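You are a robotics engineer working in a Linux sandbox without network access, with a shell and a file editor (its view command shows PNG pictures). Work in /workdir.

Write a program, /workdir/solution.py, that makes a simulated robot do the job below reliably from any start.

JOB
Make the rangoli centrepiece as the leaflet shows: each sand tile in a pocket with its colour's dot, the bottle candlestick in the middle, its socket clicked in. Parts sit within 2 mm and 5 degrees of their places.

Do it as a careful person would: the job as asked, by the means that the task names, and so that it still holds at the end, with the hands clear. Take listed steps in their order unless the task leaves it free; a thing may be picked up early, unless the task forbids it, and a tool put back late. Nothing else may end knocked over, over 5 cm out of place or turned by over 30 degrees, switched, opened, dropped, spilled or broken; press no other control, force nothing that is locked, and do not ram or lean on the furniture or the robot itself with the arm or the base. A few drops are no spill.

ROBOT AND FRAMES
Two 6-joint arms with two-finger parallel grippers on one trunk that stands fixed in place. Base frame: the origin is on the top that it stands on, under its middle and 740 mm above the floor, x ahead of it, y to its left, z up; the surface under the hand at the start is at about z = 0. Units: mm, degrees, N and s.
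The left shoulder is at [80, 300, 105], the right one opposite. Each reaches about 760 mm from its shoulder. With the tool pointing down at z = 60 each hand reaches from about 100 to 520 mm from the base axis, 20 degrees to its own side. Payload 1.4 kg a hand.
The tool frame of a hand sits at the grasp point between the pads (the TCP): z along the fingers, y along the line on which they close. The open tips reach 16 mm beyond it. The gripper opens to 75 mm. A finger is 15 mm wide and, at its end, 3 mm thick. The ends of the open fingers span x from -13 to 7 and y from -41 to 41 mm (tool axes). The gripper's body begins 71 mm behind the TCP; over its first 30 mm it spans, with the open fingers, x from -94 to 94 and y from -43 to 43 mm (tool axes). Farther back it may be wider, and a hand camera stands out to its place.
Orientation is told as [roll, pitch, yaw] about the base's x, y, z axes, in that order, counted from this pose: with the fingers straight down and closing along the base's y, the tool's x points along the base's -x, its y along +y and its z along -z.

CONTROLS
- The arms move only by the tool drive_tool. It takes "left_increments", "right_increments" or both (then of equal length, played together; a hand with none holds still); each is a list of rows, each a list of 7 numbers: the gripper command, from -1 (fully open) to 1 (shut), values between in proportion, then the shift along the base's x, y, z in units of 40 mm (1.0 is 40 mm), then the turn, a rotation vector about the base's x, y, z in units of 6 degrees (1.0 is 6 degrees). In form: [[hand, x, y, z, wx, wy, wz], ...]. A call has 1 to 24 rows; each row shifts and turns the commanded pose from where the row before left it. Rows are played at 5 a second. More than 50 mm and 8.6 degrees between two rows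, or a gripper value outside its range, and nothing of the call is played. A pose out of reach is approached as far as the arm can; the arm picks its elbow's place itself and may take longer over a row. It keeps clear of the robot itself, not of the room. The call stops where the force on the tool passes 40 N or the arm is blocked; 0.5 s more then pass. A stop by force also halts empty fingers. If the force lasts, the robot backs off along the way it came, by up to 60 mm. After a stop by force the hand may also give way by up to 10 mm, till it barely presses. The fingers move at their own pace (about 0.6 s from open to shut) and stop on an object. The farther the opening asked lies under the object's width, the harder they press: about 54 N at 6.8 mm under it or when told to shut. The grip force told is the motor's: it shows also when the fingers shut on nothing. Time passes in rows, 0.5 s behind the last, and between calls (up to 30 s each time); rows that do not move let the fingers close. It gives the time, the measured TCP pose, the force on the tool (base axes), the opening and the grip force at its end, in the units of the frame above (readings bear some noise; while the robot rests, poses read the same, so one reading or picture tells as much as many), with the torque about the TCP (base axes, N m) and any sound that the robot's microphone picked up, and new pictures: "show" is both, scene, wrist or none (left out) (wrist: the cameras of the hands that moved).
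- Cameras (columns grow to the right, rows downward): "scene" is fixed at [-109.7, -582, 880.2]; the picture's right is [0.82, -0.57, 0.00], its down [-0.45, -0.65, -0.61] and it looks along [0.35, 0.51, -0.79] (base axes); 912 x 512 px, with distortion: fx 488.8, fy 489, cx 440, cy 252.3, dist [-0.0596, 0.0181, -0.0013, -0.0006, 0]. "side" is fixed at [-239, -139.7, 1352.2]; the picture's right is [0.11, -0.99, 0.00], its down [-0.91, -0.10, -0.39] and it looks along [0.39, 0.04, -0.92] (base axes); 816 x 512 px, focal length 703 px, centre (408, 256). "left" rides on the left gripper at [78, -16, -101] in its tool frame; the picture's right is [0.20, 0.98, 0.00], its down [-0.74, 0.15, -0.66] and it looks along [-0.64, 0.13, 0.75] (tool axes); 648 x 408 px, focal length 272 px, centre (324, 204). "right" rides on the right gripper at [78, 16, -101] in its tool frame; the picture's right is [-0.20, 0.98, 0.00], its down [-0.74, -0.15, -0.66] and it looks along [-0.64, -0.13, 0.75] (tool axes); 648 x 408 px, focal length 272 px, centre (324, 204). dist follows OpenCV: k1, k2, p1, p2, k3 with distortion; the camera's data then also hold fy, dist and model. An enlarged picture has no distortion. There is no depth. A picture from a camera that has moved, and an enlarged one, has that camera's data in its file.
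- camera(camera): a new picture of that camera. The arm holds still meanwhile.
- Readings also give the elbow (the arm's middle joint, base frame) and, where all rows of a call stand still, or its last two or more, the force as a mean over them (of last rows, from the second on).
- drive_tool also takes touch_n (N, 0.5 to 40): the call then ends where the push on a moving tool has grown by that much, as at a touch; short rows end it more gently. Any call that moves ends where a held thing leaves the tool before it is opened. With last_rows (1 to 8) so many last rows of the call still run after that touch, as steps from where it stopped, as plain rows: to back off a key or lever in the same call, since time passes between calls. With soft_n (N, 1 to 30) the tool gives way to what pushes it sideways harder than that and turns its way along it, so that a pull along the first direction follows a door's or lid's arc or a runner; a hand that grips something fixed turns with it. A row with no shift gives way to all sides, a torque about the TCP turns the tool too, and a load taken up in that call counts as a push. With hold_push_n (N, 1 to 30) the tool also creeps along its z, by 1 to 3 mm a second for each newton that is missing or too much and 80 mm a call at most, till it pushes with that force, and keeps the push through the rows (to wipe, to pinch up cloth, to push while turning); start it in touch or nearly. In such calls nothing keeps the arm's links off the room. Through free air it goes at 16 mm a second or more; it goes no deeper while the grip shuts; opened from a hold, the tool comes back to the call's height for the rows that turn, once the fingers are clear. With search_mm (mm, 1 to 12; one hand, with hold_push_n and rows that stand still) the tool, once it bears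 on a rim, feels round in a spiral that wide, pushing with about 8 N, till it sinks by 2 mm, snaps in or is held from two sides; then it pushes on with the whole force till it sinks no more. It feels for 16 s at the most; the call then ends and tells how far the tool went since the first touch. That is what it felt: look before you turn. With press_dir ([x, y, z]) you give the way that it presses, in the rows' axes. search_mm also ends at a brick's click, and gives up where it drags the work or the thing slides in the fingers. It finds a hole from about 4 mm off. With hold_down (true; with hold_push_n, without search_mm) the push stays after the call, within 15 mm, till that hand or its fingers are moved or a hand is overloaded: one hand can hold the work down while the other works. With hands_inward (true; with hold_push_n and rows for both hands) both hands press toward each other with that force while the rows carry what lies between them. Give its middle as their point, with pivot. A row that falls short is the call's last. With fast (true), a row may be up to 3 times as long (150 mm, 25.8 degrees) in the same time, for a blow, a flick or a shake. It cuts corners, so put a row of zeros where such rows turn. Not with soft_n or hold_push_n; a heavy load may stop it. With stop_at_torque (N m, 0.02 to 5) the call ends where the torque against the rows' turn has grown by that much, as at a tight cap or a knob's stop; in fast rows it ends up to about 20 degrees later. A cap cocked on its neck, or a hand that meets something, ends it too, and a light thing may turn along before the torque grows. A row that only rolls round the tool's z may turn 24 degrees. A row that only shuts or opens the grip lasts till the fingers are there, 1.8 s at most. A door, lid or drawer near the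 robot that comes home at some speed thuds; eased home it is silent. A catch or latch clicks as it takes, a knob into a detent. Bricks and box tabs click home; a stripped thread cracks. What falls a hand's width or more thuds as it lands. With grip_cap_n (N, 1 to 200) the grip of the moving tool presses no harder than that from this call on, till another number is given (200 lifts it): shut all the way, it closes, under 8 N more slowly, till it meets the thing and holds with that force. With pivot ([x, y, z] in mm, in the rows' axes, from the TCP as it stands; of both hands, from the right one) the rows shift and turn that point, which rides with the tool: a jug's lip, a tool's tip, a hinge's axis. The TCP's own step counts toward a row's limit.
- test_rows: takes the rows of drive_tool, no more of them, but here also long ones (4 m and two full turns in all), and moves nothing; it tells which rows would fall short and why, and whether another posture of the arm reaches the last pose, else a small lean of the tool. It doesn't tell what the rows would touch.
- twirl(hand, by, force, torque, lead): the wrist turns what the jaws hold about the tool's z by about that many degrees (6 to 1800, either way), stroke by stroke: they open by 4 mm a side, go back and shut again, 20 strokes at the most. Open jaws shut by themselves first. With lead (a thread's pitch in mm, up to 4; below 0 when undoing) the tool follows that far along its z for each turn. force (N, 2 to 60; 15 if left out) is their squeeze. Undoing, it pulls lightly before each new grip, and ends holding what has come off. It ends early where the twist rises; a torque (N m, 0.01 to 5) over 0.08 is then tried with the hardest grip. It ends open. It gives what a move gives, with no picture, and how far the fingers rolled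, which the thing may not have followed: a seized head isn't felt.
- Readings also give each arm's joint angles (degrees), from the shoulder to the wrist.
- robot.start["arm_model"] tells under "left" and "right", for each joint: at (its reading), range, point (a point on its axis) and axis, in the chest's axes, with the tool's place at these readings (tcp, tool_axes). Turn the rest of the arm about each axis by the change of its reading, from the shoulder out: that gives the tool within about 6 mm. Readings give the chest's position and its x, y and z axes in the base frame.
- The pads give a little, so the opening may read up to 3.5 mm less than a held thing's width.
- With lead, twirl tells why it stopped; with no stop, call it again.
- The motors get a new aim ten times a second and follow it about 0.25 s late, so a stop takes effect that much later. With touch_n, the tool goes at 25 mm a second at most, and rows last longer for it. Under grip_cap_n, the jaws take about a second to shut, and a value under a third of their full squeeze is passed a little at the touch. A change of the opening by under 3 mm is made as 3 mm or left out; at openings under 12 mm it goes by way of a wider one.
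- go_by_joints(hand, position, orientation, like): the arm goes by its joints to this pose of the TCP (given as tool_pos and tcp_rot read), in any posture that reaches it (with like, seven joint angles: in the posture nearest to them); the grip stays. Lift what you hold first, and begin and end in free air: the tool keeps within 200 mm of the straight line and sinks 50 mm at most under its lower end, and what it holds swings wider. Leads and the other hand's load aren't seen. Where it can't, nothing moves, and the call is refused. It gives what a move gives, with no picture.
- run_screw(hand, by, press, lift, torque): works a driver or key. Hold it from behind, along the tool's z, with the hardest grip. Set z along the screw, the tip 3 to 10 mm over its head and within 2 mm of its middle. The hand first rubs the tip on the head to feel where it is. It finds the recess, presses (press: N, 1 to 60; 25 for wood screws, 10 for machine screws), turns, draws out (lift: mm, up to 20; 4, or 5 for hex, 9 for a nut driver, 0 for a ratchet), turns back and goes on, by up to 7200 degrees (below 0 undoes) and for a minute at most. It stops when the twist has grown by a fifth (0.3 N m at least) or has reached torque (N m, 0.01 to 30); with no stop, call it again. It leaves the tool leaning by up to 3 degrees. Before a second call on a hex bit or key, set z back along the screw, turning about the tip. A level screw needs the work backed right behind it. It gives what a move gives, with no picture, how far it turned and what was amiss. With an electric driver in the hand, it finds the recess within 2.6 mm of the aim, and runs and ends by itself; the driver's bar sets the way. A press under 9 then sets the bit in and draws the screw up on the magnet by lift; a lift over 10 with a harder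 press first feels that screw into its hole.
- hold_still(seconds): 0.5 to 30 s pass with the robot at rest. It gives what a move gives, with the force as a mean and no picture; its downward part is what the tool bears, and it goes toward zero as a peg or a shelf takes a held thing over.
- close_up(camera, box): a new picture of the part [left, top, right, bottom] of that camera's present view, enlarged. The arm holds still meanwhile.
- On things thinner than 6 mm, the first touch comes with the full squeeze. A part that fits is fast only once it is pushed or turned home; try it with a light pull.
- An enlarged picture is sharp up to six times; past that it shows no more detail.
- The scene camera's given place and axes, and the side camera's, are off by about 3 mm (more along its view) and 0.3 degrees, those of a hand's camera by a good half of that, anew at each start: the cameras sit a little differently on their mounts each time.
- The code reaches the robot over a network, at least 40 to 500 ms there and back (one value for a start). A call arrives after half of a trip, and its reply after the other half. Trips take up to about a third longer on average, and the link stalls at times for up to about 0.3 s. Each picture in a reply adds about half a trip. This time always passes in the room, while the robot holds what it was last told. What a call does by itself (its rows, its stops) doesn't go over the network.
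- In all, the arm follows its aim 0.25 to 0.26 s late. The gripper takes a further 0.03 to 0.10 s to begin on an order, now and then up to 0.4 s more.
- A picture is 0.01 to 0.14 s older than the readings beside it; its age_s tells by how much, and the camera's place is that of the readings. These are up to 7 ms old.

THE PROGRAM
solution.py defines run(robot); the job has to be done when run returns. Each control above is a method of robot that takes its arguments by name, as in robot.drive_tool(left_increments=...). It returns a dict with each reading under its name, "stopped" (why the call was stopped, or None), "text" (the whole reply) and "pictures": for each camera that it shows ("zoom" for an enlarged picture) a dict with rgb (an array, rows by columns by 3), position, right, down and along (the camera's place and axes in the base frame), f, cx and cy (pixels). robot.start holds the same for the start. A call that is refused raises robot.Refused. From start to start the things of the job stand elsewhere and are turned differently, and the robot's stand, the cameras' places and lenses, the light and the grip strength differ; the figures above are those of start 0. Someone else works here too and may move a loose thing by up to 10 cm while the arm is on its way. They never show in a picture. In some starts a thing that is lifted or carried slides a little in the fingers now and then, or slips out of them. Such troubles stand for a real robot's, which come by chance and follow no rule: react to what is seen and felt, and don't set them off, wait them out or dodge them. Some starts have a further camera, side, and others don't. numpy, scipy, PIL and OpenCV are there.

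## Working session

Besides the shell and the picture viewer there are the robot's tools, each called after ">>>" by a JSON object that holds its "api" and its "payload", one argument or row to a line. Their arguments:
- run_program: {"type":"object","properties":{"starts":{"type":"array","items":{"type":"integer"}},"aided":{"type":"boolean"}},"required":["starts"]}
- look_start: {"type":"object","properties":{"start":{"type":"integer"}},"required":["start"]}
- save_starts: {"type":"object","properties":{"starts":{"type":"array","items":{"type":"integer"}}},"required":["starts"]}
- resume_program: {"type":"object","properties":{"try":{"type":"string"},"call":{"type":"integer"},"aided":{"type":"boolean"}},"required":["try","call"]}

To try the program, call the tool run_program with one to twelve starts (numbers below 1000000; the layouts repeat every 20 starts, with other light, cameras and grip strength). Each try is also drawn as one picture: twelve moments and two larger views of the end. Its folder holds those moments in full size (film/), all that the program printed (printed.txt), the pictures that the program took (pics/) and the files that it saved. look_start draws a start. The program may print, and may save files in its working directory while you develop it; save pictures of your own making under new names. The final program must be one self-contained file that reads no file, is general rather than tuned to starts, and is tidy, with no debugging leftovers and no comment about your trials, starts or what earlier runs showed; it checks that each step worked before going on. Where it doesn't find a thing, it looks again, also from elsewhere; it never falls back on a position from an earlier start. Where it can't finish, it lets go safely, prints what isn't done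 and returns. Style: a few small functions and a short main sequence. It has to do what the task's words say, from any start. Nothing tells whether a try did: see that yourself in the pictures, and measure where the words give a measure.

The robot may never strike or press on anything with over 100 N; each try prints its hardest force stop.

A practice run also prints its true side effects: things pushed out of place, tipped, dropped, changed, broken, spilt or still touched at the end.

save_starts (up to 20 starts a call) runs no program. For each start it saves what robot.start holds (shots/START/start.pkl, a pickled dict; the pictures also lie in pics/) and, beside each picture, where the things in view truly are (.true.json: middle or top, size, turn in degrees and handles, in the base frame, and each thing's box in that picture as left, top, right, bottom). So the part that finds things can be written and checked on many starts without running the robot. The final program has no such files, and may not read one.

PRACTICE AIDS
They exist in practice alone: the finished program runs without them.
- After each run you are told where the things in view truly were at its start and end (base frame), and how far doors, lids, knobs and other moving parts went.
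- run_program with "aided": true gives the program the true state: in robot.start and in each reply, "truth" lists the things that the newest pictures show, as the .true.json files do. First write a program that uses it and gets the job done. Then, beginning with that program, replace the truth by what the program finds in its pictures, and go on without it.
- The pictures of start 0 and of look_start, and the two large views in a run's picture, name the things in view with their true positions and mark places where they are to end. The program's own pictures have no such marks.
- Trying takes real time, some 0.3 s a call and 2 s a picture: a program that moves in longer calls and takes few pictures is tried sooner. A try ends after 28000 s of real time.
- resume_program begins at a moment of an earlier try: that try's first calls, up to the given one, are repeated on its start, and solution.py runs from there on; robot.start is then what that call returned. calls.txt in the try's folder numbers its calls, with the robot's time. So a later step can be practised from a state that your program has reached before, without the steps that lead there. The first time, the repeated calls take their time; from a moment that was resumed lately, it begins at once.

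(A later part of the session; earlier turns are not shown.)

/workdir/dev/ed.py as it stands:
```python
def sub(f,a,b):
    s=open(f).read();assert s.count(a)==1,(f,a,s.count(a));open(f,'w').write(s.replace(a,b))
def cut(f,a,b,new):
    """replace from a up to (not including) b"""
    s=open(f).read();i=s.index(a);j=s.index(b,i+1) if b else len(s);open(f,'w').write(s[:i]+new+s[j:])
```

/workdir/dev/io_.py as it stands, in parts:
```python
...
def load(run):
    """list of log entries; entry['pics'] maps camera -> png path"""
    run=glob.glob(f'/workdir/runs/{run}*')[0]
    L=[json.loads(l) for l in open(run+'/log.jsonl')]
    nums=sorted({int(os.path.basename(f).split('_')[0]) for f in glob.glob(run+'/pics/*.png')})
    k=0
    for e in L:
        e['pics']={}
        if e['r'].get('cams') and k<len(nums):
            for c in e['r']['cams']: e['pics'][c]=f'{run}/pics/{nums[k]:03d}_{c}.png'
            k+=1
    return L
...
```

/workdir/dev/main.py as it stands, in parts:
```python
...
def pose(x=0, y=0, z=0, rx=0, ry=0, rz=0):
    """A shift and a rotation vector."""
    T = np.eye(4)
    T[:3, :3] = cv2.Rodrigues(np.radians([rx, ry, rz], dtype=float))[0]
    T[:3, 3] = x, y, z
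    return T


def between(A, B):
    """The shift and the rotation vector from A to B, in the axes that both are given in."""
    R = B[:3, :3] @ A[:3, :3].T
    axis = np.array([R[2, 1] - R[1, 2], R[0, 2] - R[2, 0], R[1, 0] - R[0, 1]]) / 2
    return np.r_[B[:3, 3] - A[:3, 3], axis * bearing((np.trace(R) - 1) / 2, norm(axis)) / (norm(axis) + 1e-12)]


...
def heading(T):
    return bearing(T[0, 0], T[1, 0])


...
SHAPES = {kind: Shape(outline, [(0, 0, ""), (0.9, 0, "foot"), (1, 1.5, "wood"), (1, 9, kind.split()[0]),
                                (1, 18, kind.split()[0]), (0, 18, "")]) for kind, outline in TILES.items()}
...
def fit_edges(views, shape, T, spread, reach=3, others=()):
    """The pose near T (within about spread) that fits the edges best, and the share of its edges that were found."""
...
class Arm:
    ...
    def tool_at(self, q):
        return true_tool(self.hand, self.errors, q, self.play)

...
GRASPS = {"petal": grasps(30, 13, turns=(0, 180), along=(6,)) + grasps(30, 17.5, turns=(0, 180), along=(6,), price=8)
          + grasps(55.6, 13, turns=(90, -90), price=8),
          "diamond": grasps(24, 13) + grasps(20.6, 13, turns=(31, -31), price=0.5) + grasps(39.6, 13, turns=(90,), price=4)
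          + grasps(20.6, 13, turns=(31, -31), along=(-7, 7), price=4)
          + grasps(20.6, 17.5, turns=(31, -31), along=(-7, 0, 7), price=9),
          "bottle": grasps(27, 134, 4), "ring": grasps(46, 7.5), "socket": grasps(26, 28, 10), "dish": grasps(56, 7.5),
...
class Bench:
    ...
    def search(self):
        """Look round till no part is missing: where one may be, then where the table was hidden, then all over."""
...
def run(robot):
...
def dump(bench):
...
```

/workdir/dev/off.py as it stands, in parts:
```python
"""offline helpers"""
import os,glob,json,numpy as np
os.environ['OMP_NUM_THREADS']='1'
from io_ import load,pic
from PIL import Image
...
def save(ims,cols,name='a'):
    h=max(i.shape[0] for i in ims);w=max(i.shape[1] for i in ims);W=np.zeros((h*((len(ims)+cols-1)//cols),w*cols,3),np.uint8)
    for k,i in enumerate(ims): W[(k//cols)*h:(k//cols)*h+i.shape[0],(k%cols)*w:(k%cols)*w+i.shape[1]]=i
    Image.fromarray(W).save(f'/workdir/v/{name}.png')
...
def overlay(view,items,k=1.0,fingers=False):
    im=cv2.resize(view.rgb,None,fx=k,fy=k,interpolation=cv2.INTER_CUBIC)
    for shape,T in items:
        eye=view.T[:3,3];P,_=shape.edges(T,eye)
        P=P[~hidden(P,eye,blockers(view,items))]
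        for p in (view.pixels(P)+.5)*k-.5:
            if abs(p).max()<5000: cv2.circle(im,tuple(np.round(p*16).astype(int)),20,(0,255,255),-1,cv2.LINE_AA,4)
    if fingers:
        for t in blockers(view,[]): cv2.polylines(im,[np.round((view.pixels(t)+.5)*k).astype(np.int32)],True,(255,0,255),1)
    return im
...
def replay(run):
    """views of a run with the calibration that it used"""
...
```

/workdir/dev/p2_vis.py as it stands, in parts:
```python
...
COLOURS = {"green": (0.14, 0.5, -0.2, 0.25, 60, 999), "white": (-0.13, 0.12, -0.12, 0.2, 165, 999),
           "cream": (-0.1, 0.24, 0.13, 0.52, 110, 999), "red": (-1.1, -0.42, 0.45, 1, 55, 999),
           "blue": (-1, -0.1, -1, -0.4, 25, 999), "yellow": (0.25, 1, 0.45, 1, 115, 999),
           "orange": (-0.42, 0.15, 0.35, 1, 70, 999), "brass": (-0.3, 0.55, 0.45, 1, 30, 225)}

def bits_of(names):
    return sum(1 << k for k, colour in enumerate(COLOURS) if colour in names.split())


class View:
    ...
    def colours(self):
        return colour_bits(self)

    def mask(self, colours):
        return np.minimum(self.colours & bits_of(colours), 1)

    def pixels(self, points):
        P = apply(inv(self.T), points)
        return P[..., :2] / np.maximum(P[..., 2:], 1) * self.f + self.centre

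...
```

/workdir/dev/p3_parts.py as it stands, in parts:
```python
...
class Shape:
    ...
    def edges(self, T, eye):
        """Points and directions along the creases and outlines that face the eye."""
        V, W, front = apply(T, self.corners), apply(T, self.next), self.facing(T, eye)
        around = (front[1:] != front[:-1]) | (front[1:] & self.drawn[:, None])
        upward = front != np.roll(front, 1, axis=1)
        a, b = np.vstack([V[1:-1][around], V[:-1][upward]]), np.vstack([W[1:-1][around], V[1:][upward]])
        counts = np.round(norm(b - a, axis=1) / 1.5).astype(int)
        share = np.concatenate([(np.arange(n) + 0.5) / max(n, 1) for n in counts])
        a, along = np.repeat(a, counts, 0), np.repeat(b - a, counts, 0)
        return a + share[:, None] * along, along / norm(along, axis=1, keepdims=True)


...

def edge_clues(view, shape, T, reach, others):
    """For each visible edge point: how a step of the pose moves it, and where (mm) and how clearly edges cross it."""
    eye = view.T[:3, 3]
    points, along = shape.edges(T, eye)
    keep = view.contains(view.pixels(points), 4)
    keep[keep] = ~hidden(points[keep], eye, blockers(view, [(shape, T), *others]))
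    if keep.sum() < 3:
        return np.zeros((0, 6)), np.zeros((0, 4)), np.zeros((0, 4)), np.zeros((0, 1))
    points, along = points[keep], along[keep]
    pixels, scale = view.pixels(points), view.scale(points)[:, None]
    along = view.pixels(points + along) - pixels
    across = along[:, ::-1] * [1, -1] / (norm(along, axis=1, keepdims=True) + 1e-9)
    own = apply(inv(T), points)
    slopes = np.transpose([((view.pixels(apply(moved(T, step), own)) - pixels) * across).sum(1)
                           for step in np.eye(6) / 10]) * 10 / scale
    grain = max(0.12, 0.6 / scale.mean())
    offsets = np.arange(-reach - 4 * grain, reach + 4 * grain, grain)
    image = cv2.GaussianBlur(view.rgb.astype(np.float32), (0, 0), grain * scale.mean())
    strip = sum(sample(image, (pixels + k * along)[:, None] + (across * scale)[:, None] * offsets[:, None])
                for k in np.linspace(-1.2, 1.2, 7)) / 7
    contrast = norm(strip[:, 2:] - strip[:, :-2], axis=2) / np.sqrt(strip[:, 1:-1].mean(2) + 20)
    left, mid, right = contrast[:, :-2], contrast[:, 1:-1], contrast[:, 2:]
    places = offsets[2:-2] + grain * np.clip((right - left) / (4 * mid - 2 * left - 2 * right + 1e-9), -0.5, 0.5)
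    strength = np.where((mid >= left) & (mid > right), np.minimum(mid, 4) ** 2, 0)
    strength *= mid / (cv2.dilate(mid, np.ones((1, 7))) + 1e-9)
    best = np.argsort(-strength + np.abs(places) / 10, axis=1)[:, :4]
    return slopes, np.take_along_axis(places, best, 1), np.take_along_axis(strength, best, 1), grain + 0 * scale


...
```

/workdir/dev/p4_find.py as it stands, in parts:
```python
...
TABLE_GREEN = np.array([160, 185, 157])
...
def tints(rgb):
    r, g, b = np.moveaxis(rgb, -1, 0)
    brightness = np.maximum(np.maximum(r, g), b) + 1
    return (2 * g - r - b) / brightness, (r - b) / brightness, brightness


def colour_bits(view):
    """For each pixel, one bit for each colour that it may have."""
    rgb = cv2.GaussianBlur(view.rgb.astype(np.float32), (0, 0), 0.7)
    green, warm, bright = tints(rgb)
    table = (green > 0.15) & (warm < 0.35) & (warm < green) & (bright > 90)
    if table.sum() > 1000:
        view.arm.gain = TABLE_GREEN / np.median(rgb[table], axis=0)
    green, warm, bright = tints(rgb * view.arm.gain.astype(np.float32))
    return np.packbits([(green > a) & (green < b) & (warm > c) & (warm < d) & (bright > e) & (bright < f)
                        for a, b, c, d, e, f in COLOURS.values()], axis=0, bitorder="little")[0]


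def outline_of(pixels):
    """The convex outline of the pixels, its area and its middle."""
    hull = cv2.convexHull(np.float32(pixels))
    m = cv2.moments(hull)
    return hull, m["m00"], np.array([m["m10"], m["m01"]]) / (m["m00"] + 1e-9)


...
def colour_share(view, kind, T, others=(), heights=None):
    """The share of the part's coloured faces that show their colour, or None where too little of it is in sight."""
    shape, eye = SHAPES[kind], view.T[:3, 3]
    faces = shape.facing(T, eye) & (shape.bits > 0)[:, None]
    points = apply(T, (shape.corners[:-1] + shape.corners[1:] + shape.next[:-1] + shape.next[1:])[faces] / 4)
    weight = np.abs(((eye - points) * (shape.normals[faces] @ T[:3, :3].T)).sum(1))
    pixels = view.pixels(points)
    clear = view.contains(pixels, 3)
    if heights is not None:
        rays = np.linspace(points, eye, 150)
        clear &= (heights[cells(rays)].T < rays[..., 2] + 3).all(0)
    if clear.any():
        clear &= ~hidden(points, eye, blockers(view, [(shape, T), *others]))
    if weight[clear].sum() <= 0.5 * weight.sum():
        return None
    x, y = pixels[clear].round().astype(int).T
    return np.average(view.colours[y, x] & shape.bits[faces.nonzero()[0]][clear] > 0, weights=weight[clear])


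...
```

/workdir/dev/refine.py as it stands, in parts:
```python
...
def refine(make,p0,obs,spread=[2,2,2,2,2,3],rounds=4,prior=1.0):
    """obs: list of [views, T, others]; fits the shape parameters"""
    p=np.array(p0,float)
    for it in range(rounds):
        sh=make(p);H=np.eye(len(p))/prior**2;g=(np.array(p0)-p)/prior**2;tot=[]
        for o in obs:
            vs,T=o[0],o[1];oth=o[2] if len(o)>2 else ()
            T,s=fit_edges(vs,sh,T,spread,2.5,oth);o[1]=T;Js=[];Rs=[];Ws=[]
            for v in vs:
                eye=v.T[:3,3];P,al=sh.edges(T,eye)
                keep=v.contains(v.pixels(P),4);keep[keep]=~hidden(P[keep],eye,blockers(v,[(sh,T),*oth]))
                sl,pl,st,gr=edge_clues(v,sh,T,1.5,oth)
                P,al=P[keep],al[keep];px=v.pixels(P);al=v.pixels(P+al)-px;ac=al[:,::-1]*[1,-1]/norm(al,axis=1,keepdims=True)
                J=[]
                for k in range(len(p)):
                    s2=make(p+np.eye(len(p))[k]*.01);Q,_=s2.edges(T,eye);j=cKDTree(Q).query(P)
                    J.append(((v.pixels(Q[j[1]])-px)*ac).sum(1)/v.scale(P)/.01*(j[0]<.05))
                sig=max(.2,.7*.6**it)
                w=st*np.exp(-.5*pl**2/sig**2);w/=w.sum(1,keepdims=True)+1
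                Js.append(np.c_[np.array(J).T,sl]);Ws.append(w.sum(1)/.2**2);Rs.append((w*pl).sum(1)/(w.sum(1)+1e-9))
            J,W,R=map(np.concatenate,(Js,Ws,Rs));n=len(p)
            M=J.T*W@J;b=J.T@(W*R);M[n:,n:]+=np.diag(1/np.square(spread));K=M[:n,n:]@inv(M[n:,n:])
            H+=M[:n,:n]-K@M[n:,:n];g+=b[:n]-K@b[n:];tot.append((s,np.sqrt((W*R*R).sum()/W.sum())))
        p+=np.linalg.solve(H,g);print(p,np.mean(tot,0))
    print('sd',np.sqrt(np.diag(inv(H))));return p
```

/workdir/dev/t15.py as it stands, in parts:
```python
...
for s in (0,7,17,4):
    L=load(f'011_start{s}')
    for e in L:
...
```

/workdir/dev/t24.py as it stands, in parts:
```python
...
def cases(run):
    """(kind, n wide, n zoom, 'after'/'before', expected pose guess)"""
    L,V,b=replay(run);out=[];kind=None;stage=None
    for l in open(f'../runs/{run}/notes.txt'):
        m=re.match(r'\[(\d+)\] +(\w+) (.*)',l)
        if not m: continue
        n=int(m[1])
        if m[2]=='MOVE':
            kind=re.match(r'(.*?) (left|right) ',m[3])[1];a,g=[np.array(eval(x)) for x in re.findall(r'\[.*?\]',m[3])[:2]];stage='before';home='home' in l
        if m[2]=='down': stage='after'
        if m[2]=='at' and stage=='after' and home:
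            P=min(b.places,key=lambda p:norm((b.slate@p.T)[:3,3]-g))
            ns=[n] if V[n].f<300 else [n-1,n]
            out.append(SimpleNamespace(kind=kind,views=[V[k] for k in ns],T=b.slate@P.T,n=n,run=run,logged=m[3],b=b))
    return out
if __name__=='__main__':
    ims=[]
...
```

View /workdir/v/a.png

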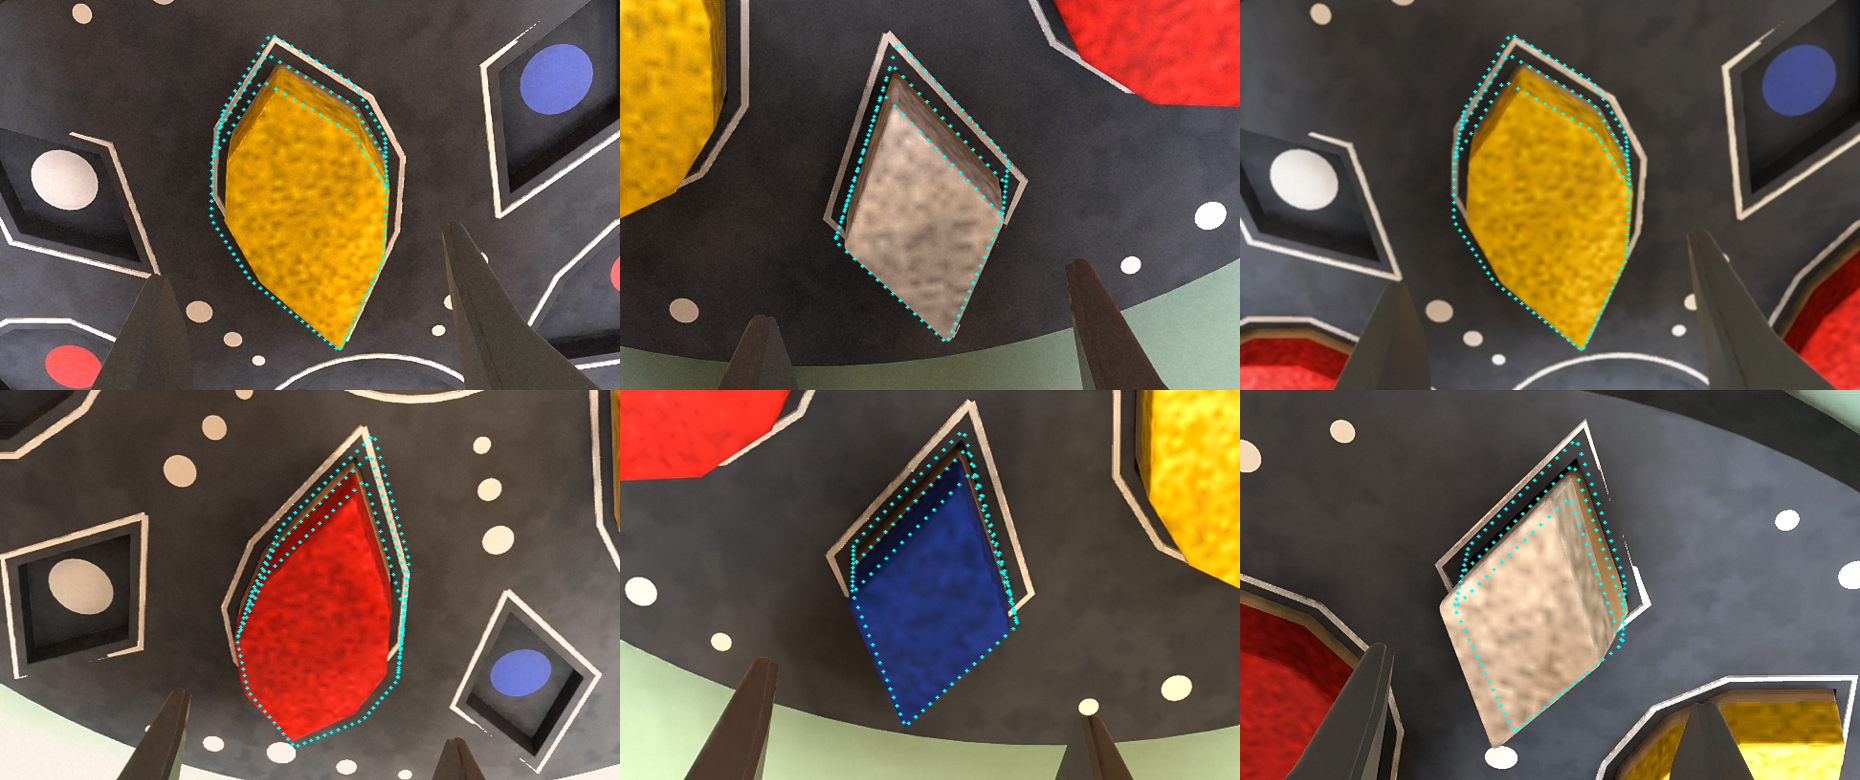

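```bash
cd /workdir/runs; python - <<'E'
import re,glob,numpy as np
for f in sorted(glob.glob('012_*/notes.txt')):
    for l in open(f):
        if 'MOVE ' in l: kind=re.search(r'MOVE (.*?) (left|right)',l)[1];idx=l.split(']')[3].split()[1]
        m=re.match(r'\[(\d+)\] +held (\[.*\]) (.*)',l)
        if m:
            d=np.array(eval(m[2]))
            if abs(d[:3]).max()>2.5 or abs(d[3:5]).max()>2.5 or float(m[3])<.72: print(f[9:11],m[1],kind,idx,d.round(1).tolist(),m[3])
E
p(){ echo "== $1"; awk -v a=$2 -v b=$3 '{n=substr($1,2)+0; if(n>=a&&n<=b) print}' 012_start$1/notes.txt | cut -c1-150; }; p 0 365 400; p 4 392 416; p 13 350 360
```

```text
0/ 372 white diamond 7 [25.4, -0.6, -29.9, -3.4, -8.1, -0.6] 0.63
0/ 385 white diamond 7 [-20.6, 4.4, 23.6, 7.0, -4.5, 4.1] 0.84
0/ 390 white diamond 7 [-1.2, 0.7, 0.2, -1.2, -2.6, -1.0] 0.85
0/ 399 white diamond 7 [-5.1, 2.6, 6.8, -2.7, 0.8, -1.7] 0.91
0/ 543 dish 4 [0.0, -0.4, -0.2, -0.2, 0.0, -0.8] 0.69
0/ 562 candle 5 [-0.1, -0.5, 1.5, -3.4, 2.9, -4.9] 0.89
1/ 381 blue diamond 2 [0.3, 0.5, 0.1, -1.2, 3.7, -1.7] 0.99
1/ 477 blue diamond 1 [4.7, 0.6, -1.1, -1.5, 5.6, 0.4] 1.0
1/ 498 blue diamond 3 [-0.1, 0.8, -3.0, -1.1, 0.2, -0.6] 0.77
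1/ 651 dish 4 [0.7, -0.7, -0.1, -0.1, 0.1, -0.3] 0.7
1/ 674 candle 5 [-0.2, -0.6, 0.6, -3.2, 3.1, -6.4] 0.79
10 130 yellow petal 2 [0.8, -0.1, -0.4, 0.1, 2.6, -0.9] 0.93
10 270 yellow petal 2 [-2.2, -2.0, 4.2, 6.2, -0.6, -0.0] 0.93
10 316 blue diamond 3 [1.7, 0.0, -1.0, -1.8, 5.8, -3.2] 0.89
10 401 white diamond 13 [1.3, -0.6, -2.2, -0.9, 1.4, -1.1] 0.7
10 416 white diamond 13 [0.9, -0.6, -1.5, 1.0, 2.8, 1.4] 0.64
10 442 white diamond 13 [-5.4, 1.2, 7.7, 2.0, -3.5, 2.6] 0.7
10 493 white diamond 82 [-0.2, -0.3, -0.3, -1.0, 1.3, 4.1] 0.59
11 277 blue diamond 2 [2.1, -1.2, -4.2, 3.4, 1.2, 1.7] 0.75
11 347 white diamond 2 [-4.1, -2.8, 4.7, 7.4, -1.8, 0.2] 0.88
12 315 yellow petal 9 [-2.2, 1.0, 3.8, -3.2, -0.0, -1.3] 0.85
12 355 yellow petal 9 [-2.3, 0.5, 2.5, 0.3, -1.0, -0.7] 0.86
12 428 white diamond 5 [-0.1, 0.5, 0.6, 1.4, 0.2, -1.0] 0.7
12 456 white diamond 19 [3.1, -0.4, -3.6, -2.6, 3.0, 1.0] 0.79
12 472 white diamond 19 [3.0, -0.2, -4.4, -0.5, 1.7, 0.6] 0.72
12 488 white diamond 19 [0.0, -0.0, 0.1, -0.5, 0.1, 0.1] 0.71
12 501 white diamond 19 [-5.8, 0.4, 8.2, 2.5, -4.8, -1.6] 0.68
12 532 white diamond 2 [1.2, 0.6, -2.2, 0.7, 4.3, 0.3] 0.85
12 571 blue diamond 34 [-2.7, -0.1, 2.7, 0.1, -2.0, 0.2] 0.68
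13 266 blue diamond 2 [0.7, 0.1, 0.9, -0.9, 2.6, -1.0] 0.84
13 290 white diamond 2 [-0.6, 0.2, 1.4, -0.8, 2.6, -1.1] 0.93
13 315 blue diamond 3 [0.8, 0.4, 0.6, -1.9, 3.5, -1.9] 0.8
13 342 blue diamond 2 [-0.2, -0.7, -0.2, 1.0, -0.8, 0.9] 0.69
13 361 blue diamond 2 [1.3, 0.1, 0.8, 2.0, -3.2, 0.2] 0.61
13 463 blue diamond 2 [1.9, -0.2, -0.2, -1.8, 4.1, -1.1] 0.85
2/ 293 blue diamond 2 [0.4, -0.3, 0.3, -0.5, 3.3, -1.8] 1.0
2/ 446 white diamond 29 [-4.0, 2.2, 10.4, 1.8, -16.7, 0.8] 0.75
2/ 474 white diamond 3 [-1.5, -0.1, 2.2, -1.8, -2.2, 0.7] 0.65
2/ 609 candle 6 [0.0, -0.6, 0.4, 0.9, 3.7, 1.6] 0.89
4/ 286 blue diamond 2 [0.3, 0.2, -0.1, 1.4, -0.6, 0.8] 0.69
4/ 406 white diamond 4 [-3.2, 0.1, -10.1, -1.4, -11.8, -2.3] 0.96
6/ 392 yellow petal 9 [-4.5, 1.1, 5.4, -2.2, -0.5, -1.6] 0.89
6/ 414 white diamond 2 [-2.8, -0.2, 3.7, 1.4, -0.7, -1.0] 0.84
6/ 441 blue diamond 2 [0.2, 0.0, 0.5, -1.1, 3.8, -1.9] 0.96
6/ 484 blue diamond 3 [1.2, -0.9, -0.3, -1.7, 6.0, -3.3] 0.76
6/ 668 white diamond 3 [-0.2, 0.0, 4.3, -1.5, -1.2, -0.4] 0.74
6/ 719 white diamond 3 [-3.0, 1.6, 4.0, -3.4, -2.9, 0.5] 0.79
6/ 758 white diamond 3 [-2.4, -1.9, 4.2, 3.4, 0.1, -0.2] 0.72
6/ 857 dish 4 [-0.0, 0.6, 0.0, -0.5, -0.2, -0.5] 0.7
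6/ 879 candle 5 [-1.3, -0.6, 0.1, 0.4, -0.8, 0.2] 0.71
7/ 205 yellow petal 9 [-2.9, 2.2, 4.3, -8.2, 4.8, -0.1] 0.92
7/ 346 blue diamond 3 [1.0, 0.3, -2.2, 0.8, 4.2, 2.6] 0.77
7/ 635 candle 6 [-0.7, -0.5, -0.4, 2.0, 2.7, 1.4] 0.95
9/ 535 candle 6 [-0.9, -1.0, 1.9, 2.8, 1.0, 3.9] 0.9
== 0
[368]  grasp [-0.65, 1.11, 0.61, 0.06, 0.34, 0.28]
[369]  width 19.4
[372]  held [25.42, -0.62, -29.94, -3.41, -8.14, -0.59] 0.63
[373]  slate [0.26, 0.98, 0.34, 0.06, 0.15, 0.15]
[376] TROUBLE the left arm was stopped: stopped in row 2 (left hand): the force on the tool passed its limit at 47 N (the readings are from after the 
[379] TROUBLE the left arm was stopped: stopped in row 8 (left hand): the force on the tool passed its limit at 41 N (the readings are from after the 
[381] TROUBLE the left arm was stopped: stopped in row 23 (left hand): the force on the tool passed its limit at 40 N (the readings are from after the
[385]  held [-20.59, 4.44, 23.61, 7.05, -4.48, 4.12] 0.84
[387] TROUBLE the left arm was stopped: stopped in row 2 (left hand): the force on the tool passed its limit at 41 N (the readings are from after the 
[390]  held [-1.15, 0.69, 0.23, -1.25, -2.63, -1.05] 0.85
[396] TROUBLE the left arm does not get to its place
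[399]  held [-5.09, 2.58, 6.81, -2.73, 0.8, -1.74] 0.91
[400]  over [-0.11, 0.22, 5.26, 0.22, 0.36, -0.12]
== 4
[398]  over [0.6, -0.25, 9.92, -0.16, 0.04, 0.03]
[399]  down [-0.21, 1.22, 2.94, -0.16, 0.04, 0.09] [-1.4, 1.3, 9.8] 
[400]  down [0.21, 0.97, 2.52, -0.2, -0.06, 0.1] [0.1, -2.0, 13.1] 
[401]  down [1.06, 0.96, 1.58, -0.21, -0.37, 0.17] [-0.7, 0.1, 17.6]  None
[403] TROUBLE the left arm was stopped: stopped in row 1 (left hand): the force on the tool passed its limit at 40 N (the readings are from after the 
[406]  held [-3.25, 0.13, -10.06, -1.42, -11.83, -2.29] 0.96
[412] TROUBLE the left arm does not get to its place
[414] TROUBLE the left arm was stopped: stopped in row 3 (left hand): the force on the tool passed its limit at 40 N (the readings are from after the 
== 13
[355]  over [-2.73, 0.23, 8.87, -0.26, 0.57, -0.31]
[356]  down [-3.44, 0.33, -1.23, -0.15, 1.27, -0.72] [-3.4, 4.5, 30.6] 
[358] TROUBLE the left arm was stopped: stopped in row 1 (left hand): the force on the tool passed its limit at 40 N (the readings are from after the 
```

```bash
cd /workdir/dev; cat > cases.py <<'E'
from off import *
import re,pickle,copy
def collect(run):
    L,V,b=replay(run);out=[]
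    for l in open(f'../runs/{run}/notes.txt'):
        m=re.match(r'\[(\d+)\] +(\w+) (.*)',l)
        if not m: continue
        n=int(m[1])
        if m[2]=='MOVE':
            kind=re.match(r'(.*?) (left|right) ',m[3])[1];br=re.findall(r'\[.*?\]',m[3]);a,g=[np.array(eval(x)) for x in br[:2]];stage='before';home='home' in l
            idx=int(m[3].split(']')[2].split()[1]);way=GRASPS[kind.split()[-1]][idx];hand=m[3].split()[len(kind.split())]
            arm=[x for x in b.arms if x.hand==hand][0];arm.play=0
            start=arm.tool_at(np.array(eval(br[2]),float))@inv(way.T);start=pose(*a,rz=heading(start));first=True
            goal=arm.tool_at(np.array(eval(br[3]),float))@inv(way.T)
        if m[2]=='down': stage='after'
        if m[2] in('at','held'):
            d=np.array(eval(m[3][:m[3].index(']')+1]));share=float(m[3].split()[-1])
            c=SimpleNamespace(kind=kind,n=n,run=run,d=d,share=share,idx=idx,stage=stage if m[2]=='at' else 'held',slate=b.slate)
            if c.stage=='held':
                if not first: continue
                first=False;v=copy.copy(V[n]);v.T,v.tool=inv(v.tool)@v.T,np.eye(4);c.views=[v];c.T=inv(way.T)
            else:
                c.views=[V[k] for k in ([n] if V[n].f<300 else [n-1,n])]
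                if stage=='after':
                    if not home: continue
                    P=min([p for p in b.places if p.kind==kind],key=lambda p:norm((b.slate@p.T)[:3,3]-g));c.T=b.slate@P.T
                else: c.T=start
            out.append(c)
    return out
def get(C,s,n): return [c for c in C if c.run.endswith(f'start{s}') and c.n==n][0]
if __name__=='__main__':
    C=[c for s in (0,1,2,4,5,6,7,9,10,11,12,13) for c in collect(f'012_start{s}')]
    pickle.dump(C,open('cases.pkl','wb'));print(len(C))
E
python cases.py; cat > t25.py <<'E'
from cases import *
C=pickle.load(open('cases.pkl','rb'))
cs=[get(C,*k) for k in [(0,372),(2,446),(10,401),(12,456),(1,477),(10,316),(6,484),(11,277),(13,342)]]
save([overlay(c.views[0],[(SHAPES[c.kind],c.T)],620/648) for c in cs],3)
E
python t25.py
```

```text
Traceback (most recent call last):
  File "/workdir/dev/cases.py", line 32, in <module>
    C=[c for s in (0,1,2,4,5,6,7,9,10,11,12,13) for c in collect(f'012_start{s}')]
                                                         ~~~~~~~^^^^^^^^^^^^^^^^^
  File "/workdir/dev/cases.py", line 23, in collect
    c.views=[V[k] for k in ([n] if V[n].f<300 else [n-1,n])]
                                   ~^^^
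KeyError: 125
Traceback (most recent call last):
  File "/workdir/dev/t25.py", line 2, in <module>
    C=pickle.load(open('cases.pkl','rb'))
                  ~~~~^^^^^^^^^^^^^^^^^^
FileNotFoundError: [Errno 2] No such file or directory: 'cases.pkl'
```

```bash
cd /workdir/dev; for s in 0 1 2 4 5 6; do echo $s $(ls ../runs/012_start$s/pics/*.png | wc -l) $(grep -c '"call": "\(camera\|close_up\)"' ../runs/012_start$s/log.jsonl); done; grep -n "^\[12[3-7]\]" ../runs/012_start5/notes.txt | cut -c1-100; df -h /workdir | tail -1; du -sh ../runs
```

```text
0 163 159
1 195 191
2 166 162
4 120 116
5 112 108
6 239 235
16:[123]  at [-0.93, -0.82, 0.96, 0.31, -0.01, -0.19] 0.99
17:[123] MOVE yellow petal left [255, 153, 7] -> home [268, -46, 14] 4.7 9 [-33, 5, 120, 54, -1, -31
18:[125] gone yellow petal [255, 153, 7]
19:[125] TROUBLE something has been moved
20:[125] search ['yellow petal'] [255, 153, 7]
21:[127] MOVE yellow petal left [315, 199, 6] -> home [268, -46, 14] 4.6 9 [-19, 13, 112, 55, -1, -2
/dev/vda        252G  3.5G   78G   5% /
1.7G	../runs
```

```bash
cd /workdir/dev; sed -i "s|run=glob.glob(f'/workdir/runs/{run}\*')\[0\]|run=sorted(glob.glob(f'/workdir/runs/{run}*'))[0]|" io_.py; python cases.py && python t25.py
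```

```text
676
```

View /workdir/v/a.png

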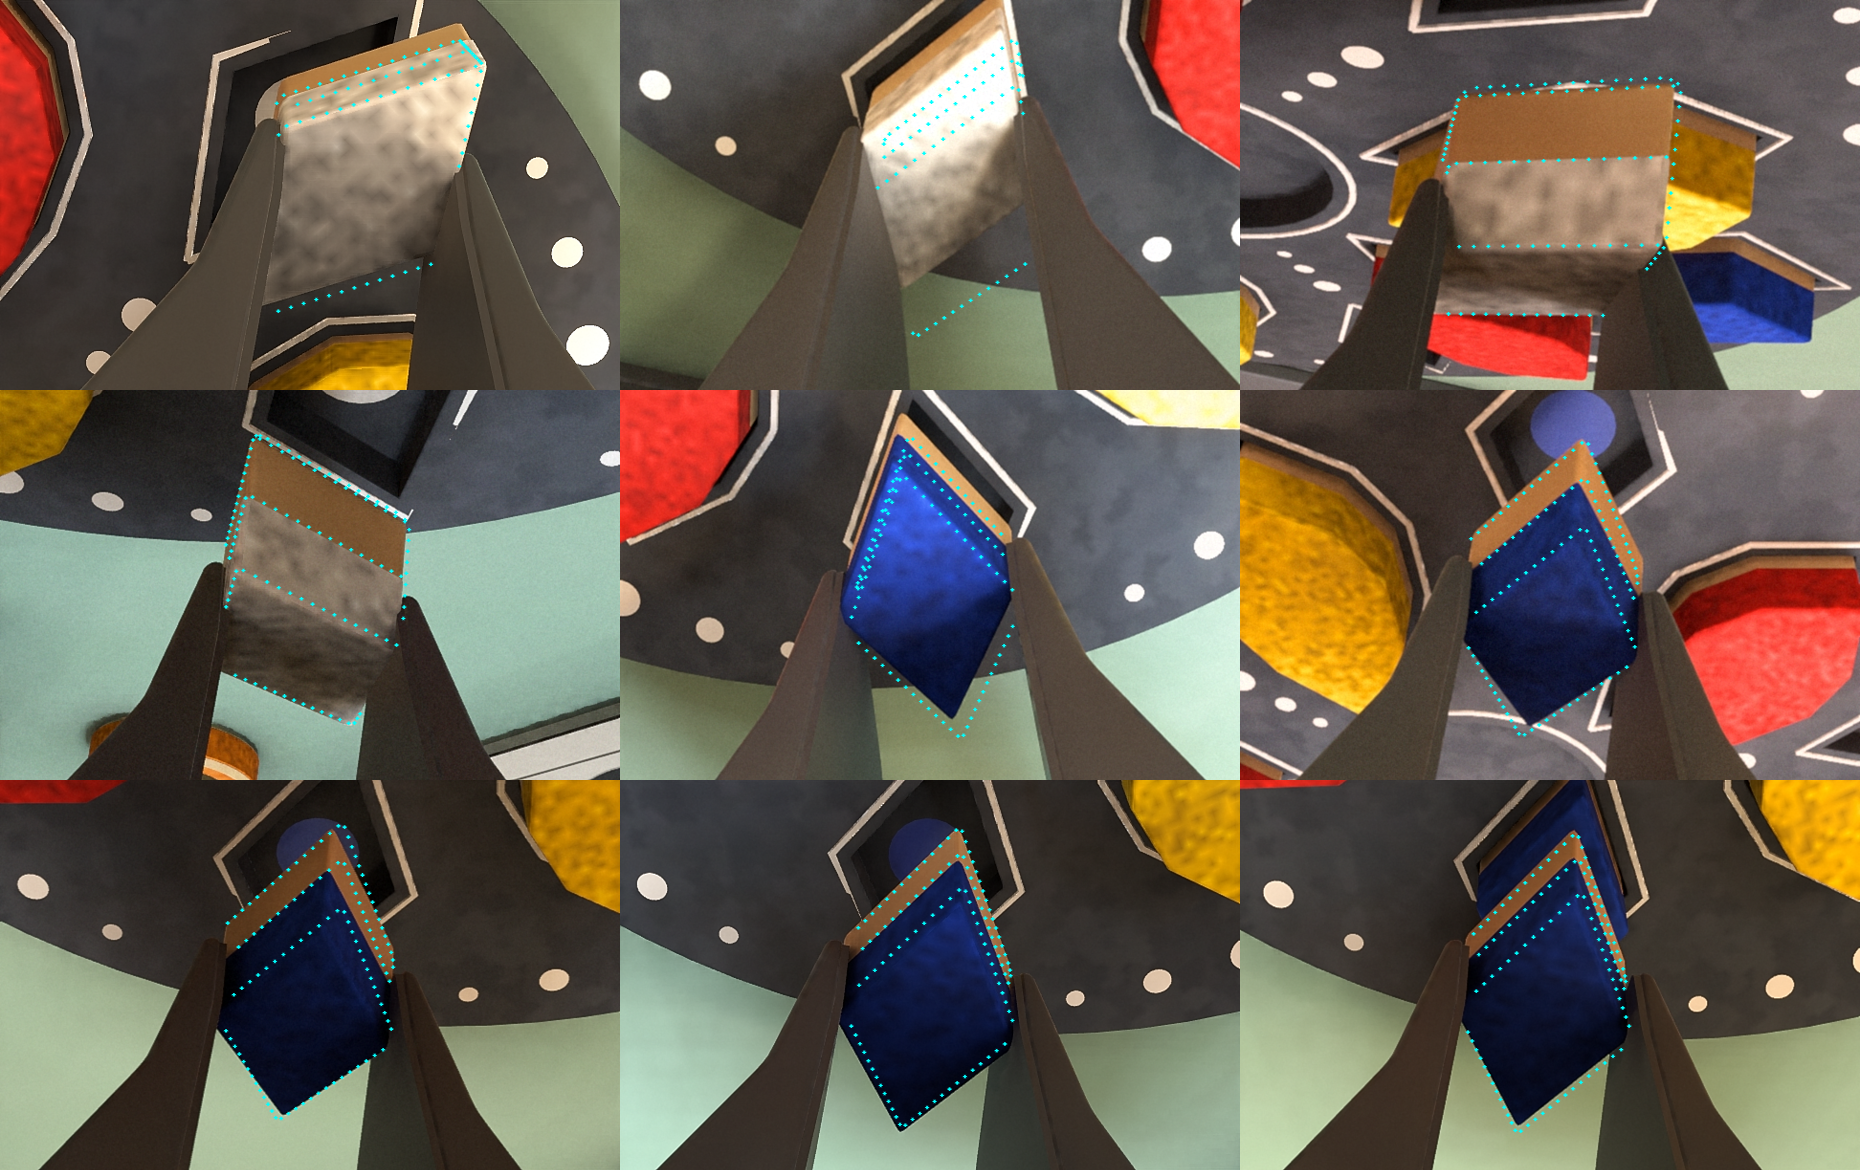

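```bash
cd /workdir/dev; cat > t26.py <<'E'
from cases import *
import sys
from multiprocessing import Pool
C=pickle.load(open('cases.pkl','rb'))
def one(k):
    c=C[k];sh=SHAPES[c.kind]
    for v in c.views: v.__dict__.pop('colours',0)
    if c.stage=='held':
        return fit_edges(c.views,sh,c.T,[3,1.5,3,1.5,3,2],5)
    oth=[(SLATE,c.slate)]
    T,s=fit_edges(c.views[:1],sh,c.T,[4,4,3,1.5,1.5,4],6,oth)
    return fit_edges(c.views[-1:],sh,T,[2,2,2,2,2,3],3,oth)
if __name__=='__main__':
    R=Pool(4).map(one,range(len(C)),8);pickle.dump(R,open(sys.argv[1]+'.pkl','wb'))
    for stage in('before','held','after'):
        for kind in SHAPES:
            k=[i for i,c in enumerate(C) if c.stage==stage and c.kind==kind and (stage!='before' or c.T[2,3]<9)]
            D=np.array([between(C[i].T,R[i][0]) for i in k]);s=np.array([R[i][1] for i in k])
            if not k: continue
            bad=(abs(D[:,2])>3)|(norm(D[:,3:5],axis=1)>3.5)
            print(f'{stage:6} {kind:13} n{len(k):3} bad{bad.sum():3} med',F(np.median(D[:,:5],0),1),'mad',F(1.48*np.median(abs(D-np.median(D,0))[:,:5],0),1),'share',F(np.percentile(s,[0,10,50])))
E
nproc; time python t26.py r_old
```

```text
2
before yellow petal  n 38 bad  0 med [-0.6, 0.0, 0.4, 0.1, -0.3] mad [0.8, 0.8, 0.6, 0.2, 0.3] share [0.87, 0.91, 0.97]
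before red petal     n 36 bad  0 med [-0.3, -0.2, -0.1, 0.0, -0.4] mad [1.3, 0.9, 0.7, 0.2, 0.3] share [0.85, 0.9, 0.97]
before white diamond n 41 bad  4 med [-0.2, -0.1, 0.3, 0.2, -0.8] mad [1.0, 1.2, 0.8, 0.5, 0.8] share [0.44, 0.79, 0.94]
before blue diamond  n 36 bad 11 med [0.1, -0.1, -0.5, 0.0, -0.7] mad [1.0, 0.9, 0.8, 0.9, 1.0] share [0.68, 0.75, 0.9]
before bottle        n  9 bad  0 med [0.2, -0.9, -1.0, 0.1, 0.4] mad [0.8, 1.3, 1.6, 0.1, 0.3] share [0.71, 0.77, 0.88]
before ring          n  8 bad  0 med [0.8, -0.8, 0.2, -0.0, 0.2] mad [0.7, 1.1, 0.6, 0.1, 0.1] share [0.93, 0.95, 1.0]
before socket        n  8 bad  0 med [0.5, -0.7, 0.2, 0.1, 0.2] mad [1.3, 1.5, 0.6, 0.2, 0.2] share [0.78, 0.81, 0.85]
before dish          n  8 bad  0 med [0.1, -0.0, 0.8, -0.1, -0.1] mad [0.3, 0.8, 0.7, 0.1, 0.1] share [0.79, 0.79, 0.85]
before candle        n 24 bad  2 med [1.2, -0.5, -0.8, 0.1, 0.5] mad [1.2, 2.0, 0.6, 0.2, 0.6] share [0.33, 0.46, 0.5]
held   yellow petal  n 46 bad  4 med [-0.2, -0.2, 0.1, 0.2, 0.2] mad [0.9, 0.4, 0.8, 0.4, 0.5] share [0.8, 0.86, 0.94]
held   red petal     n 38 bad  0 med [0.3, -0.2, -0.3, 0.2, -0.1] mad [0.6, 0.3, 0.7, 0.5, 0.4] share [0.79, 0.83, 0.95]
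held   white diamond n 49 bad  8 med [-0.0, -0.2, 0.1, 0.3, 0.1] mad [1.0, 0.4, 1.3, 0.7, 0.8] share [0.6, 0.73, 0.88]
held   blue diamond  n 38 bad 11 med [0.6, -0.1, -0.5, 0.0, 0.5] mad [0.8, 0.4, 0.8, 1.1, 1.4] share [0.68, 0.76, 0.86]
held   bottle        n  9 bad  0 med [0.2, 0.0, -0.8, 0.4, -0.0] mad [0.9, 1.1, 0.9, 0.9, 0.3] share [0.73, 0.76, 0.88]
held   ring          n  8 bad  0 med [-0.0, -0.5, -0.2, 0.4, -0.2] mad [0.9, 0.3, 0.5, 0.2, 0.2] share [0.88, 0.93, 0.97]
held   socket        n  8 bad  0 med [0.1, -0.6, 0.6, 0.2, 0.3] mad [1.1, 0.7, 0.9, 0.5, 0.2] share [0.81, 0.81, 0.82]
held   dish          n  8 bad  0 med [-0.0, -0.4, 0.0, -0.1, 0.2] mad [0.7, 0.4, 0.4, 0.1, 0.3] share [0.69, 0.7, 0.77]
held   candle        n  8 bad  2 med [-0.3, -0.7, -0.1, 0.5, 0.1] mad [1.1, 0.4, 1.3, 0.5, 2.1] share [0.71, 0.75, 0.81]
after  yellow petal  n 45 bad 11 med [-1.2, 0.1, 1.1, -0.1, 0.2] mad [1.7, 1.3, 1.0, 0.7, 0.5] share [0.0, 0.79, 0.98]
after  red petal     n 38 bad  2 med [-0.7, -0.2, 0.2, -0.2, 0.0] mad [1.0, 1.2, 0.4, 0.2, 0.4] share [0.76, 0.96, 0.99]
after  white diamond n 49 bad 10 med [0.0, 0.3, 0.7, -0.2, -0.0] mad [1.6, 1.5, 1.0, 0.7, 0.9] share [0.0, 0.47, 0.94]
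after  blue diamond  n 38 bad  2 med [0.2, -0.4, -0.7, -0.5, -0.4] mad [0.9, 1.3, 0.6, 0.5, 0.7] share [0.0, 0.9, 0.97]
after  bottle        n  9 bad  0 med [-0.0, -0.2, -0.8, -0.3, 0.5] mad [0.4, 0.4, 0.2, 0.2, 0.2] share [0.74, 0.77, 0.86]
after  ring          n  8 bad  0 med [0.5, -0.2, -0.1, 0.2, 0.4] mad [0.3, 0.6, 0.2, 0.3, 0.3] share [0.69, 0.73, 0.76]
after  socket        n  8 bad  0 med [1.1, 0.2, -0.5, -0.3, 0.4] mad [0.6, 0.4, 0.3, 0.2, 0.2] share [0.82, 0.84, 0.9]
after  dish          n  8 bad  0 med [0.9, 0.0, 0.3, 0.1, -0.1] mad [0.7, 0.4, 0.2, 0.1, 0.0] share [0.55, 0.61, 0.67]
after  candle        n  8 bad  0 med [0.1, -0.1, -2.2, -0.8, 0.9] mad [0.2, 0.9, 0.2, 0.5, 0.5] share [0.56, 0.61, 0.65]
real	0m34.231s
user	1m3.313s
sys	0m1.424s
```

```bash
cd /workdir/dev; python - <<'E'
from ed import *
sub('p2_vis.py','''"brass": (-0.3, 0.55, 0.45, 1, 30, 225)}''','''"brass": (-0.3, 0.55, 0.45, 1, 30, 225),
           "wood": (-0.05, 0.1, 0.42, 0.72, 80, 999)}''')
cut('p4_find.py','def colour_bits','def outline_of','''def colour_bits(rgb, slack=0):
    """For each pixel, one bit for each colour that it may have."""
    green, warm, bright = tints(rgb.astype(np.float32))
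    return sum(((green > a - slack) & (green < b + slack) & (warm > c - slack) & (warm < d + slack)
                & (bright > e * (1 - 4 * slack)) & (bright < f * (1 + slack))).astype(np.uint16) << k
               for k, (a, b, c, d, e, f) in enumerate(COLOURS.values()))


def balanced(view):
    """The picture with the table's green brought to the standard."""
    rgb = cv2.GaussianBlur(view.rgb.astype(np.float32), (0, 0), 0.7)
    green, warm, bright = tints(rgb)
    table = (green > 0.15) & (warm < 0.35) & (warm < green) & (bright > 90)
    if table.sum() > 1000:
        view.arm.gain = TABLE_GREEN / np.median(rgb[table], axis=0)
    return rgb * view.arm.gain


''')
sub('p2_vis.py','''        return colour_bits(self)
''','''        return colour_bits(balanced(self))
''')
sub('p2_vis.py','return np.minimum(self.colours & bits_of(colours), 1)','return (self.colours & bits_of(colours) > 0).astype(np.uint8)')
sub('p4_find.py','(shape.bits > 0)[:, None]','(shape.bits % bits_of("wood") > 0)[:, None]')
f='p3_parts.py'
sub(f,'"""Points and directions along the creases and outlines that face the eye."""','"""Points along the creases and outlines that face the eye, their directions, and the colours to each side."""')
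sub(f,'''        return a + share[:, None] * along, along / norm(along, axis=1, keepdims=True)''','''        bits = self.bits[:, None] * front
        sides = np.vstack([np.dstack([bits[:-1], bits[1:]])[around], np.dstack([bits, np.roll(bits, 1, 1)])[upward]])
        return a + share[:, None] * along, along / norm(along, axis=1, keepdims=True), np.repeat(sides, counts, 0)''')
sub(f,'points, along = shape.edges(T, eye)','points, along, sides = shape.edges(T, eye)')
sub(f,'points, along = points[keep], along[keep]','points, along, sides = points[keep], along[keep], sides[keep].T[..., None]')
sub(f,'''    best = np.argsort(-strength''','''    colours = colour_bits(strip * view.arm.gain, 0.12)
    fitting = ((sides == 0) | (sides & [colours[:, :-4], colours[:, 4:]][::SGN] > 0)).all(0) & (strength > 0)
    strength *= np.where(fitting | ~fitting.any(1, keepdims=True), 1, PEN)
    best = np.argsort(-strength''')
sub(f,'def edge_clues','import os\nSGN=int(os.environ.get("SGN",1));PEN=float(os.environ.get("PEN",.05))\ndef edge_clues')
sub('off.py','P,_=shape.edges(T,eye)','P=shape.edges(T,eye)[0]')
sub('refine.py','P,al=sh.edges(T,eye)','P,al,_=sh.edges(T,eye)')
sub('refine.py','Q,_=s2.edges(T,eye)','Q=s2.edges(T,eye)[0]')
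E
cat > t27.py <<'E'
from cases import *
C=pickle.load(open('cases.pkl','rb'))
c=get(C,7,104);v=c.views[0];P,al,sd=SHAPES[c.kind].edges(c.T,v.T[:3,3]);px=v.pixels(P);al=v.pixels(P+al)-px;ac=al[:,::-1]*[1,-1]/norm(al,axis=1,keepdims=True)
col=colour_bits(balanced(v),.12)
for sg in(1,-1):
    a=col[tuple((px-sg*3*ac).round().astype(int).T[::-1])];b=col[tuple((px+sg*3*ac).round().astype(int).T[::-1])]
    print(sg,((sd[:,0]==0)|(sd[:,0]&a>0)).mean(),((sd[:,1]==0)|(sd[:,1]&b>0)).mean())
E
python t27.py; sed -i "s/for v in c.views: v.__dict__.pop('colours',0)/for v in c.views: balanced(v)/" t26.py
```

```text
1 0.9146341463414634 0.9146341463414634
-1 0.7987804878048781 0.22560975609756098
```

```bash
cd /workdir/dev; time python t26.py r_new | grep -E "petal|diamond|ring|dish|socket|bottle"
```

```text
before yellow petal  n 38 bad  0 med [-0.6, 0.0, 0.4, 0.1, -0.2] mad [0.8, 0.8, 0.6, 0.2, 0.3] share [0.85, 0.91, 0.97]
before red petal     n 36 bad  0 med [-0.5, -0.2, -0.0, 0.0, -0.3] mad [1.3, 0.9, 0.7, 0.2, 0.3] share [0.84, 0.88, 0.94]
before white diamond n 41 bad  2 med [-0.2, -0.0, 0.3, 0.2, -0.6] mad [1.3, 1.2, 0.7, 0.4, 0.6] share [0.37, 0.77, 0.92]
before blue diamond  n 36 bad  0 med [-0.3, -0.1, -0.7, 0.3, -0.6] mad [1.2, 0.6, 0.7, 0.2, 0.2] share [0.7, 0.8, 0.88]
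before bottle        n  9 bad  0 med [0.2, -0.9, -1.3, 0.1, 0.5] mad [0.8, 1.2, 1.8, 0.1, 0.2] share [0.69, 0.75, 0.85]
before ring          n  8 bad  0 med [0.8, -0.7, 0.1, -0.1, 0.1] mad [0.7, 1.2, 0.6, 0.1, 0.0] share [0.93, 0.95, 0.99]
before socket        n  8 bad  0 med [0.5, -0.7, 0.2, 0.1, 0.2] mad [1.4, 1.5, 0.6, 0.2, 0.2] share [0.64, 0.67, 0.72]
before dish          n  8 bad  0 med [0.1, -0.0, 0.8, -0.1, -0.1] mad [0.3, 0.8, 0.7, 0.1, 0.1] share [0.77, 0.79, 0.85]
held   yellow petal  n 46 bad  4 med [-0.2, -0.2, 0.1, 0.2, 0.2] mad [0.9, 0.4, 0.8, 0.4, 0.5] share [0.78, 0.84, 0.92]
held   red petal     n 38 bad  0 med [0.3, -0.2, -0.3, 0.1, -0.0] mad [0.6, 0.3, 0.7, 0.4, 0.4] share [0.77, 0.81, 0.92]
held   white diamond n 49 bad  7 med [-0.1, -0.2, 0.3, 0.3, 0.1] mad [1.0, 0.4, 1.1, 0.6, 0.8] share [0.44, 0.6, 0.81]
held   blue diamond  n 38 bad 12 med [0.6, -0.1, -0.5, 0.0, 0.5] mad [0.8, 0.3, 0.8, 0.9, 1.2] share [0.68, 0.76, 0.85]
held   bottle        n  9 bad  0 med [0.3, -0.0, -0.8, 0.5, 0.1] mad [0.9, 1.0, 0.9, 0.8, 0.4] share [0.7, 0.75, 0.86]
held   ring          n  8 bad  0 med [-0.0, -0.5, -0.2, 0.4, -0.2] mad [0.9, 0.3, 0.5, 0.2, 0.2] share [0.86, 0.91, 0.96]
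held   socket        n  8 bad  0 med [0.0, -0.7, 0.6, 0.2, 0.3] mad [1.1, 0.7, 0.9, 0.5, 0.2] share [0.78, 0.79, 0.81]
held   dish          n  8 bad  0 med [-0.0, -0.4, 0.0, -0.1, 0.2] mad [0.6, 0.4, 0.4, 0.2, 0.3] share [0.64, 0.64, 0.77]
after  yellow petal  n 45 bad  1 med [-0.9, 0.1, 0.8, 0.0, 0.2] mad [1.1, 1.0, 0.5, 0.4, 0.4] share [0.0, 0.95, 0.98]
after  red petal     n 38 bad  0 med [-0.7, -0.2, 0.1, -0.2, 0.1] mad [1.0, 1.2, 0.3, 0.2, 0.4] share [0.89, 0.97, 0.99]
after  white diamond n 49 bad  8 med [0.0, 0.0, 0.6, -0.4, -0.1] mad [1.0, 1.2, 0.8, 0.7, 0.8] share [0.0, 0.49, 0.82]
after  blue diamond  n 38 bad  0 med [0.2, -0.4, -0.8, -0.4, -0.3] mad [0.9, 0.9, 0.3, 0.5, 0.5] share [0.0, 0.88, 0.96]
after  bottle        n  9 bad  0 med [-0.0, -0.2, -1.1, -0.3, 0.5] mad [0.4, 0.4, 0.2, 0.1, 0.2] share [0.71, 0.74, 0.82]
after  ring          n  8 bad  0 med [0.6, -0.2, -0.1, 0.2, 0.4] mad [0.3, 0.5, 0.2, 0.3, 0.3] share [0.67, 0.7, 0.74]
after  socket        n  8 bad  0 med [1.3, 0.3, -0.8, -0.4, 0.4] mad [0.6, 0.4, 0.2, 0.1, 0.1] share [0.79, 0.8, 0.85]
after  dish          n  8 bad  0 med [0.9, 0.0, 0.3, 0.1, -0.1] mad [0.6, 0.4, 0.2, 0.0, 0.1] share [0.55, 0.59, 0.63]
real	0m41.548s
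user	1m19.169s
sys	0m1.248s
```

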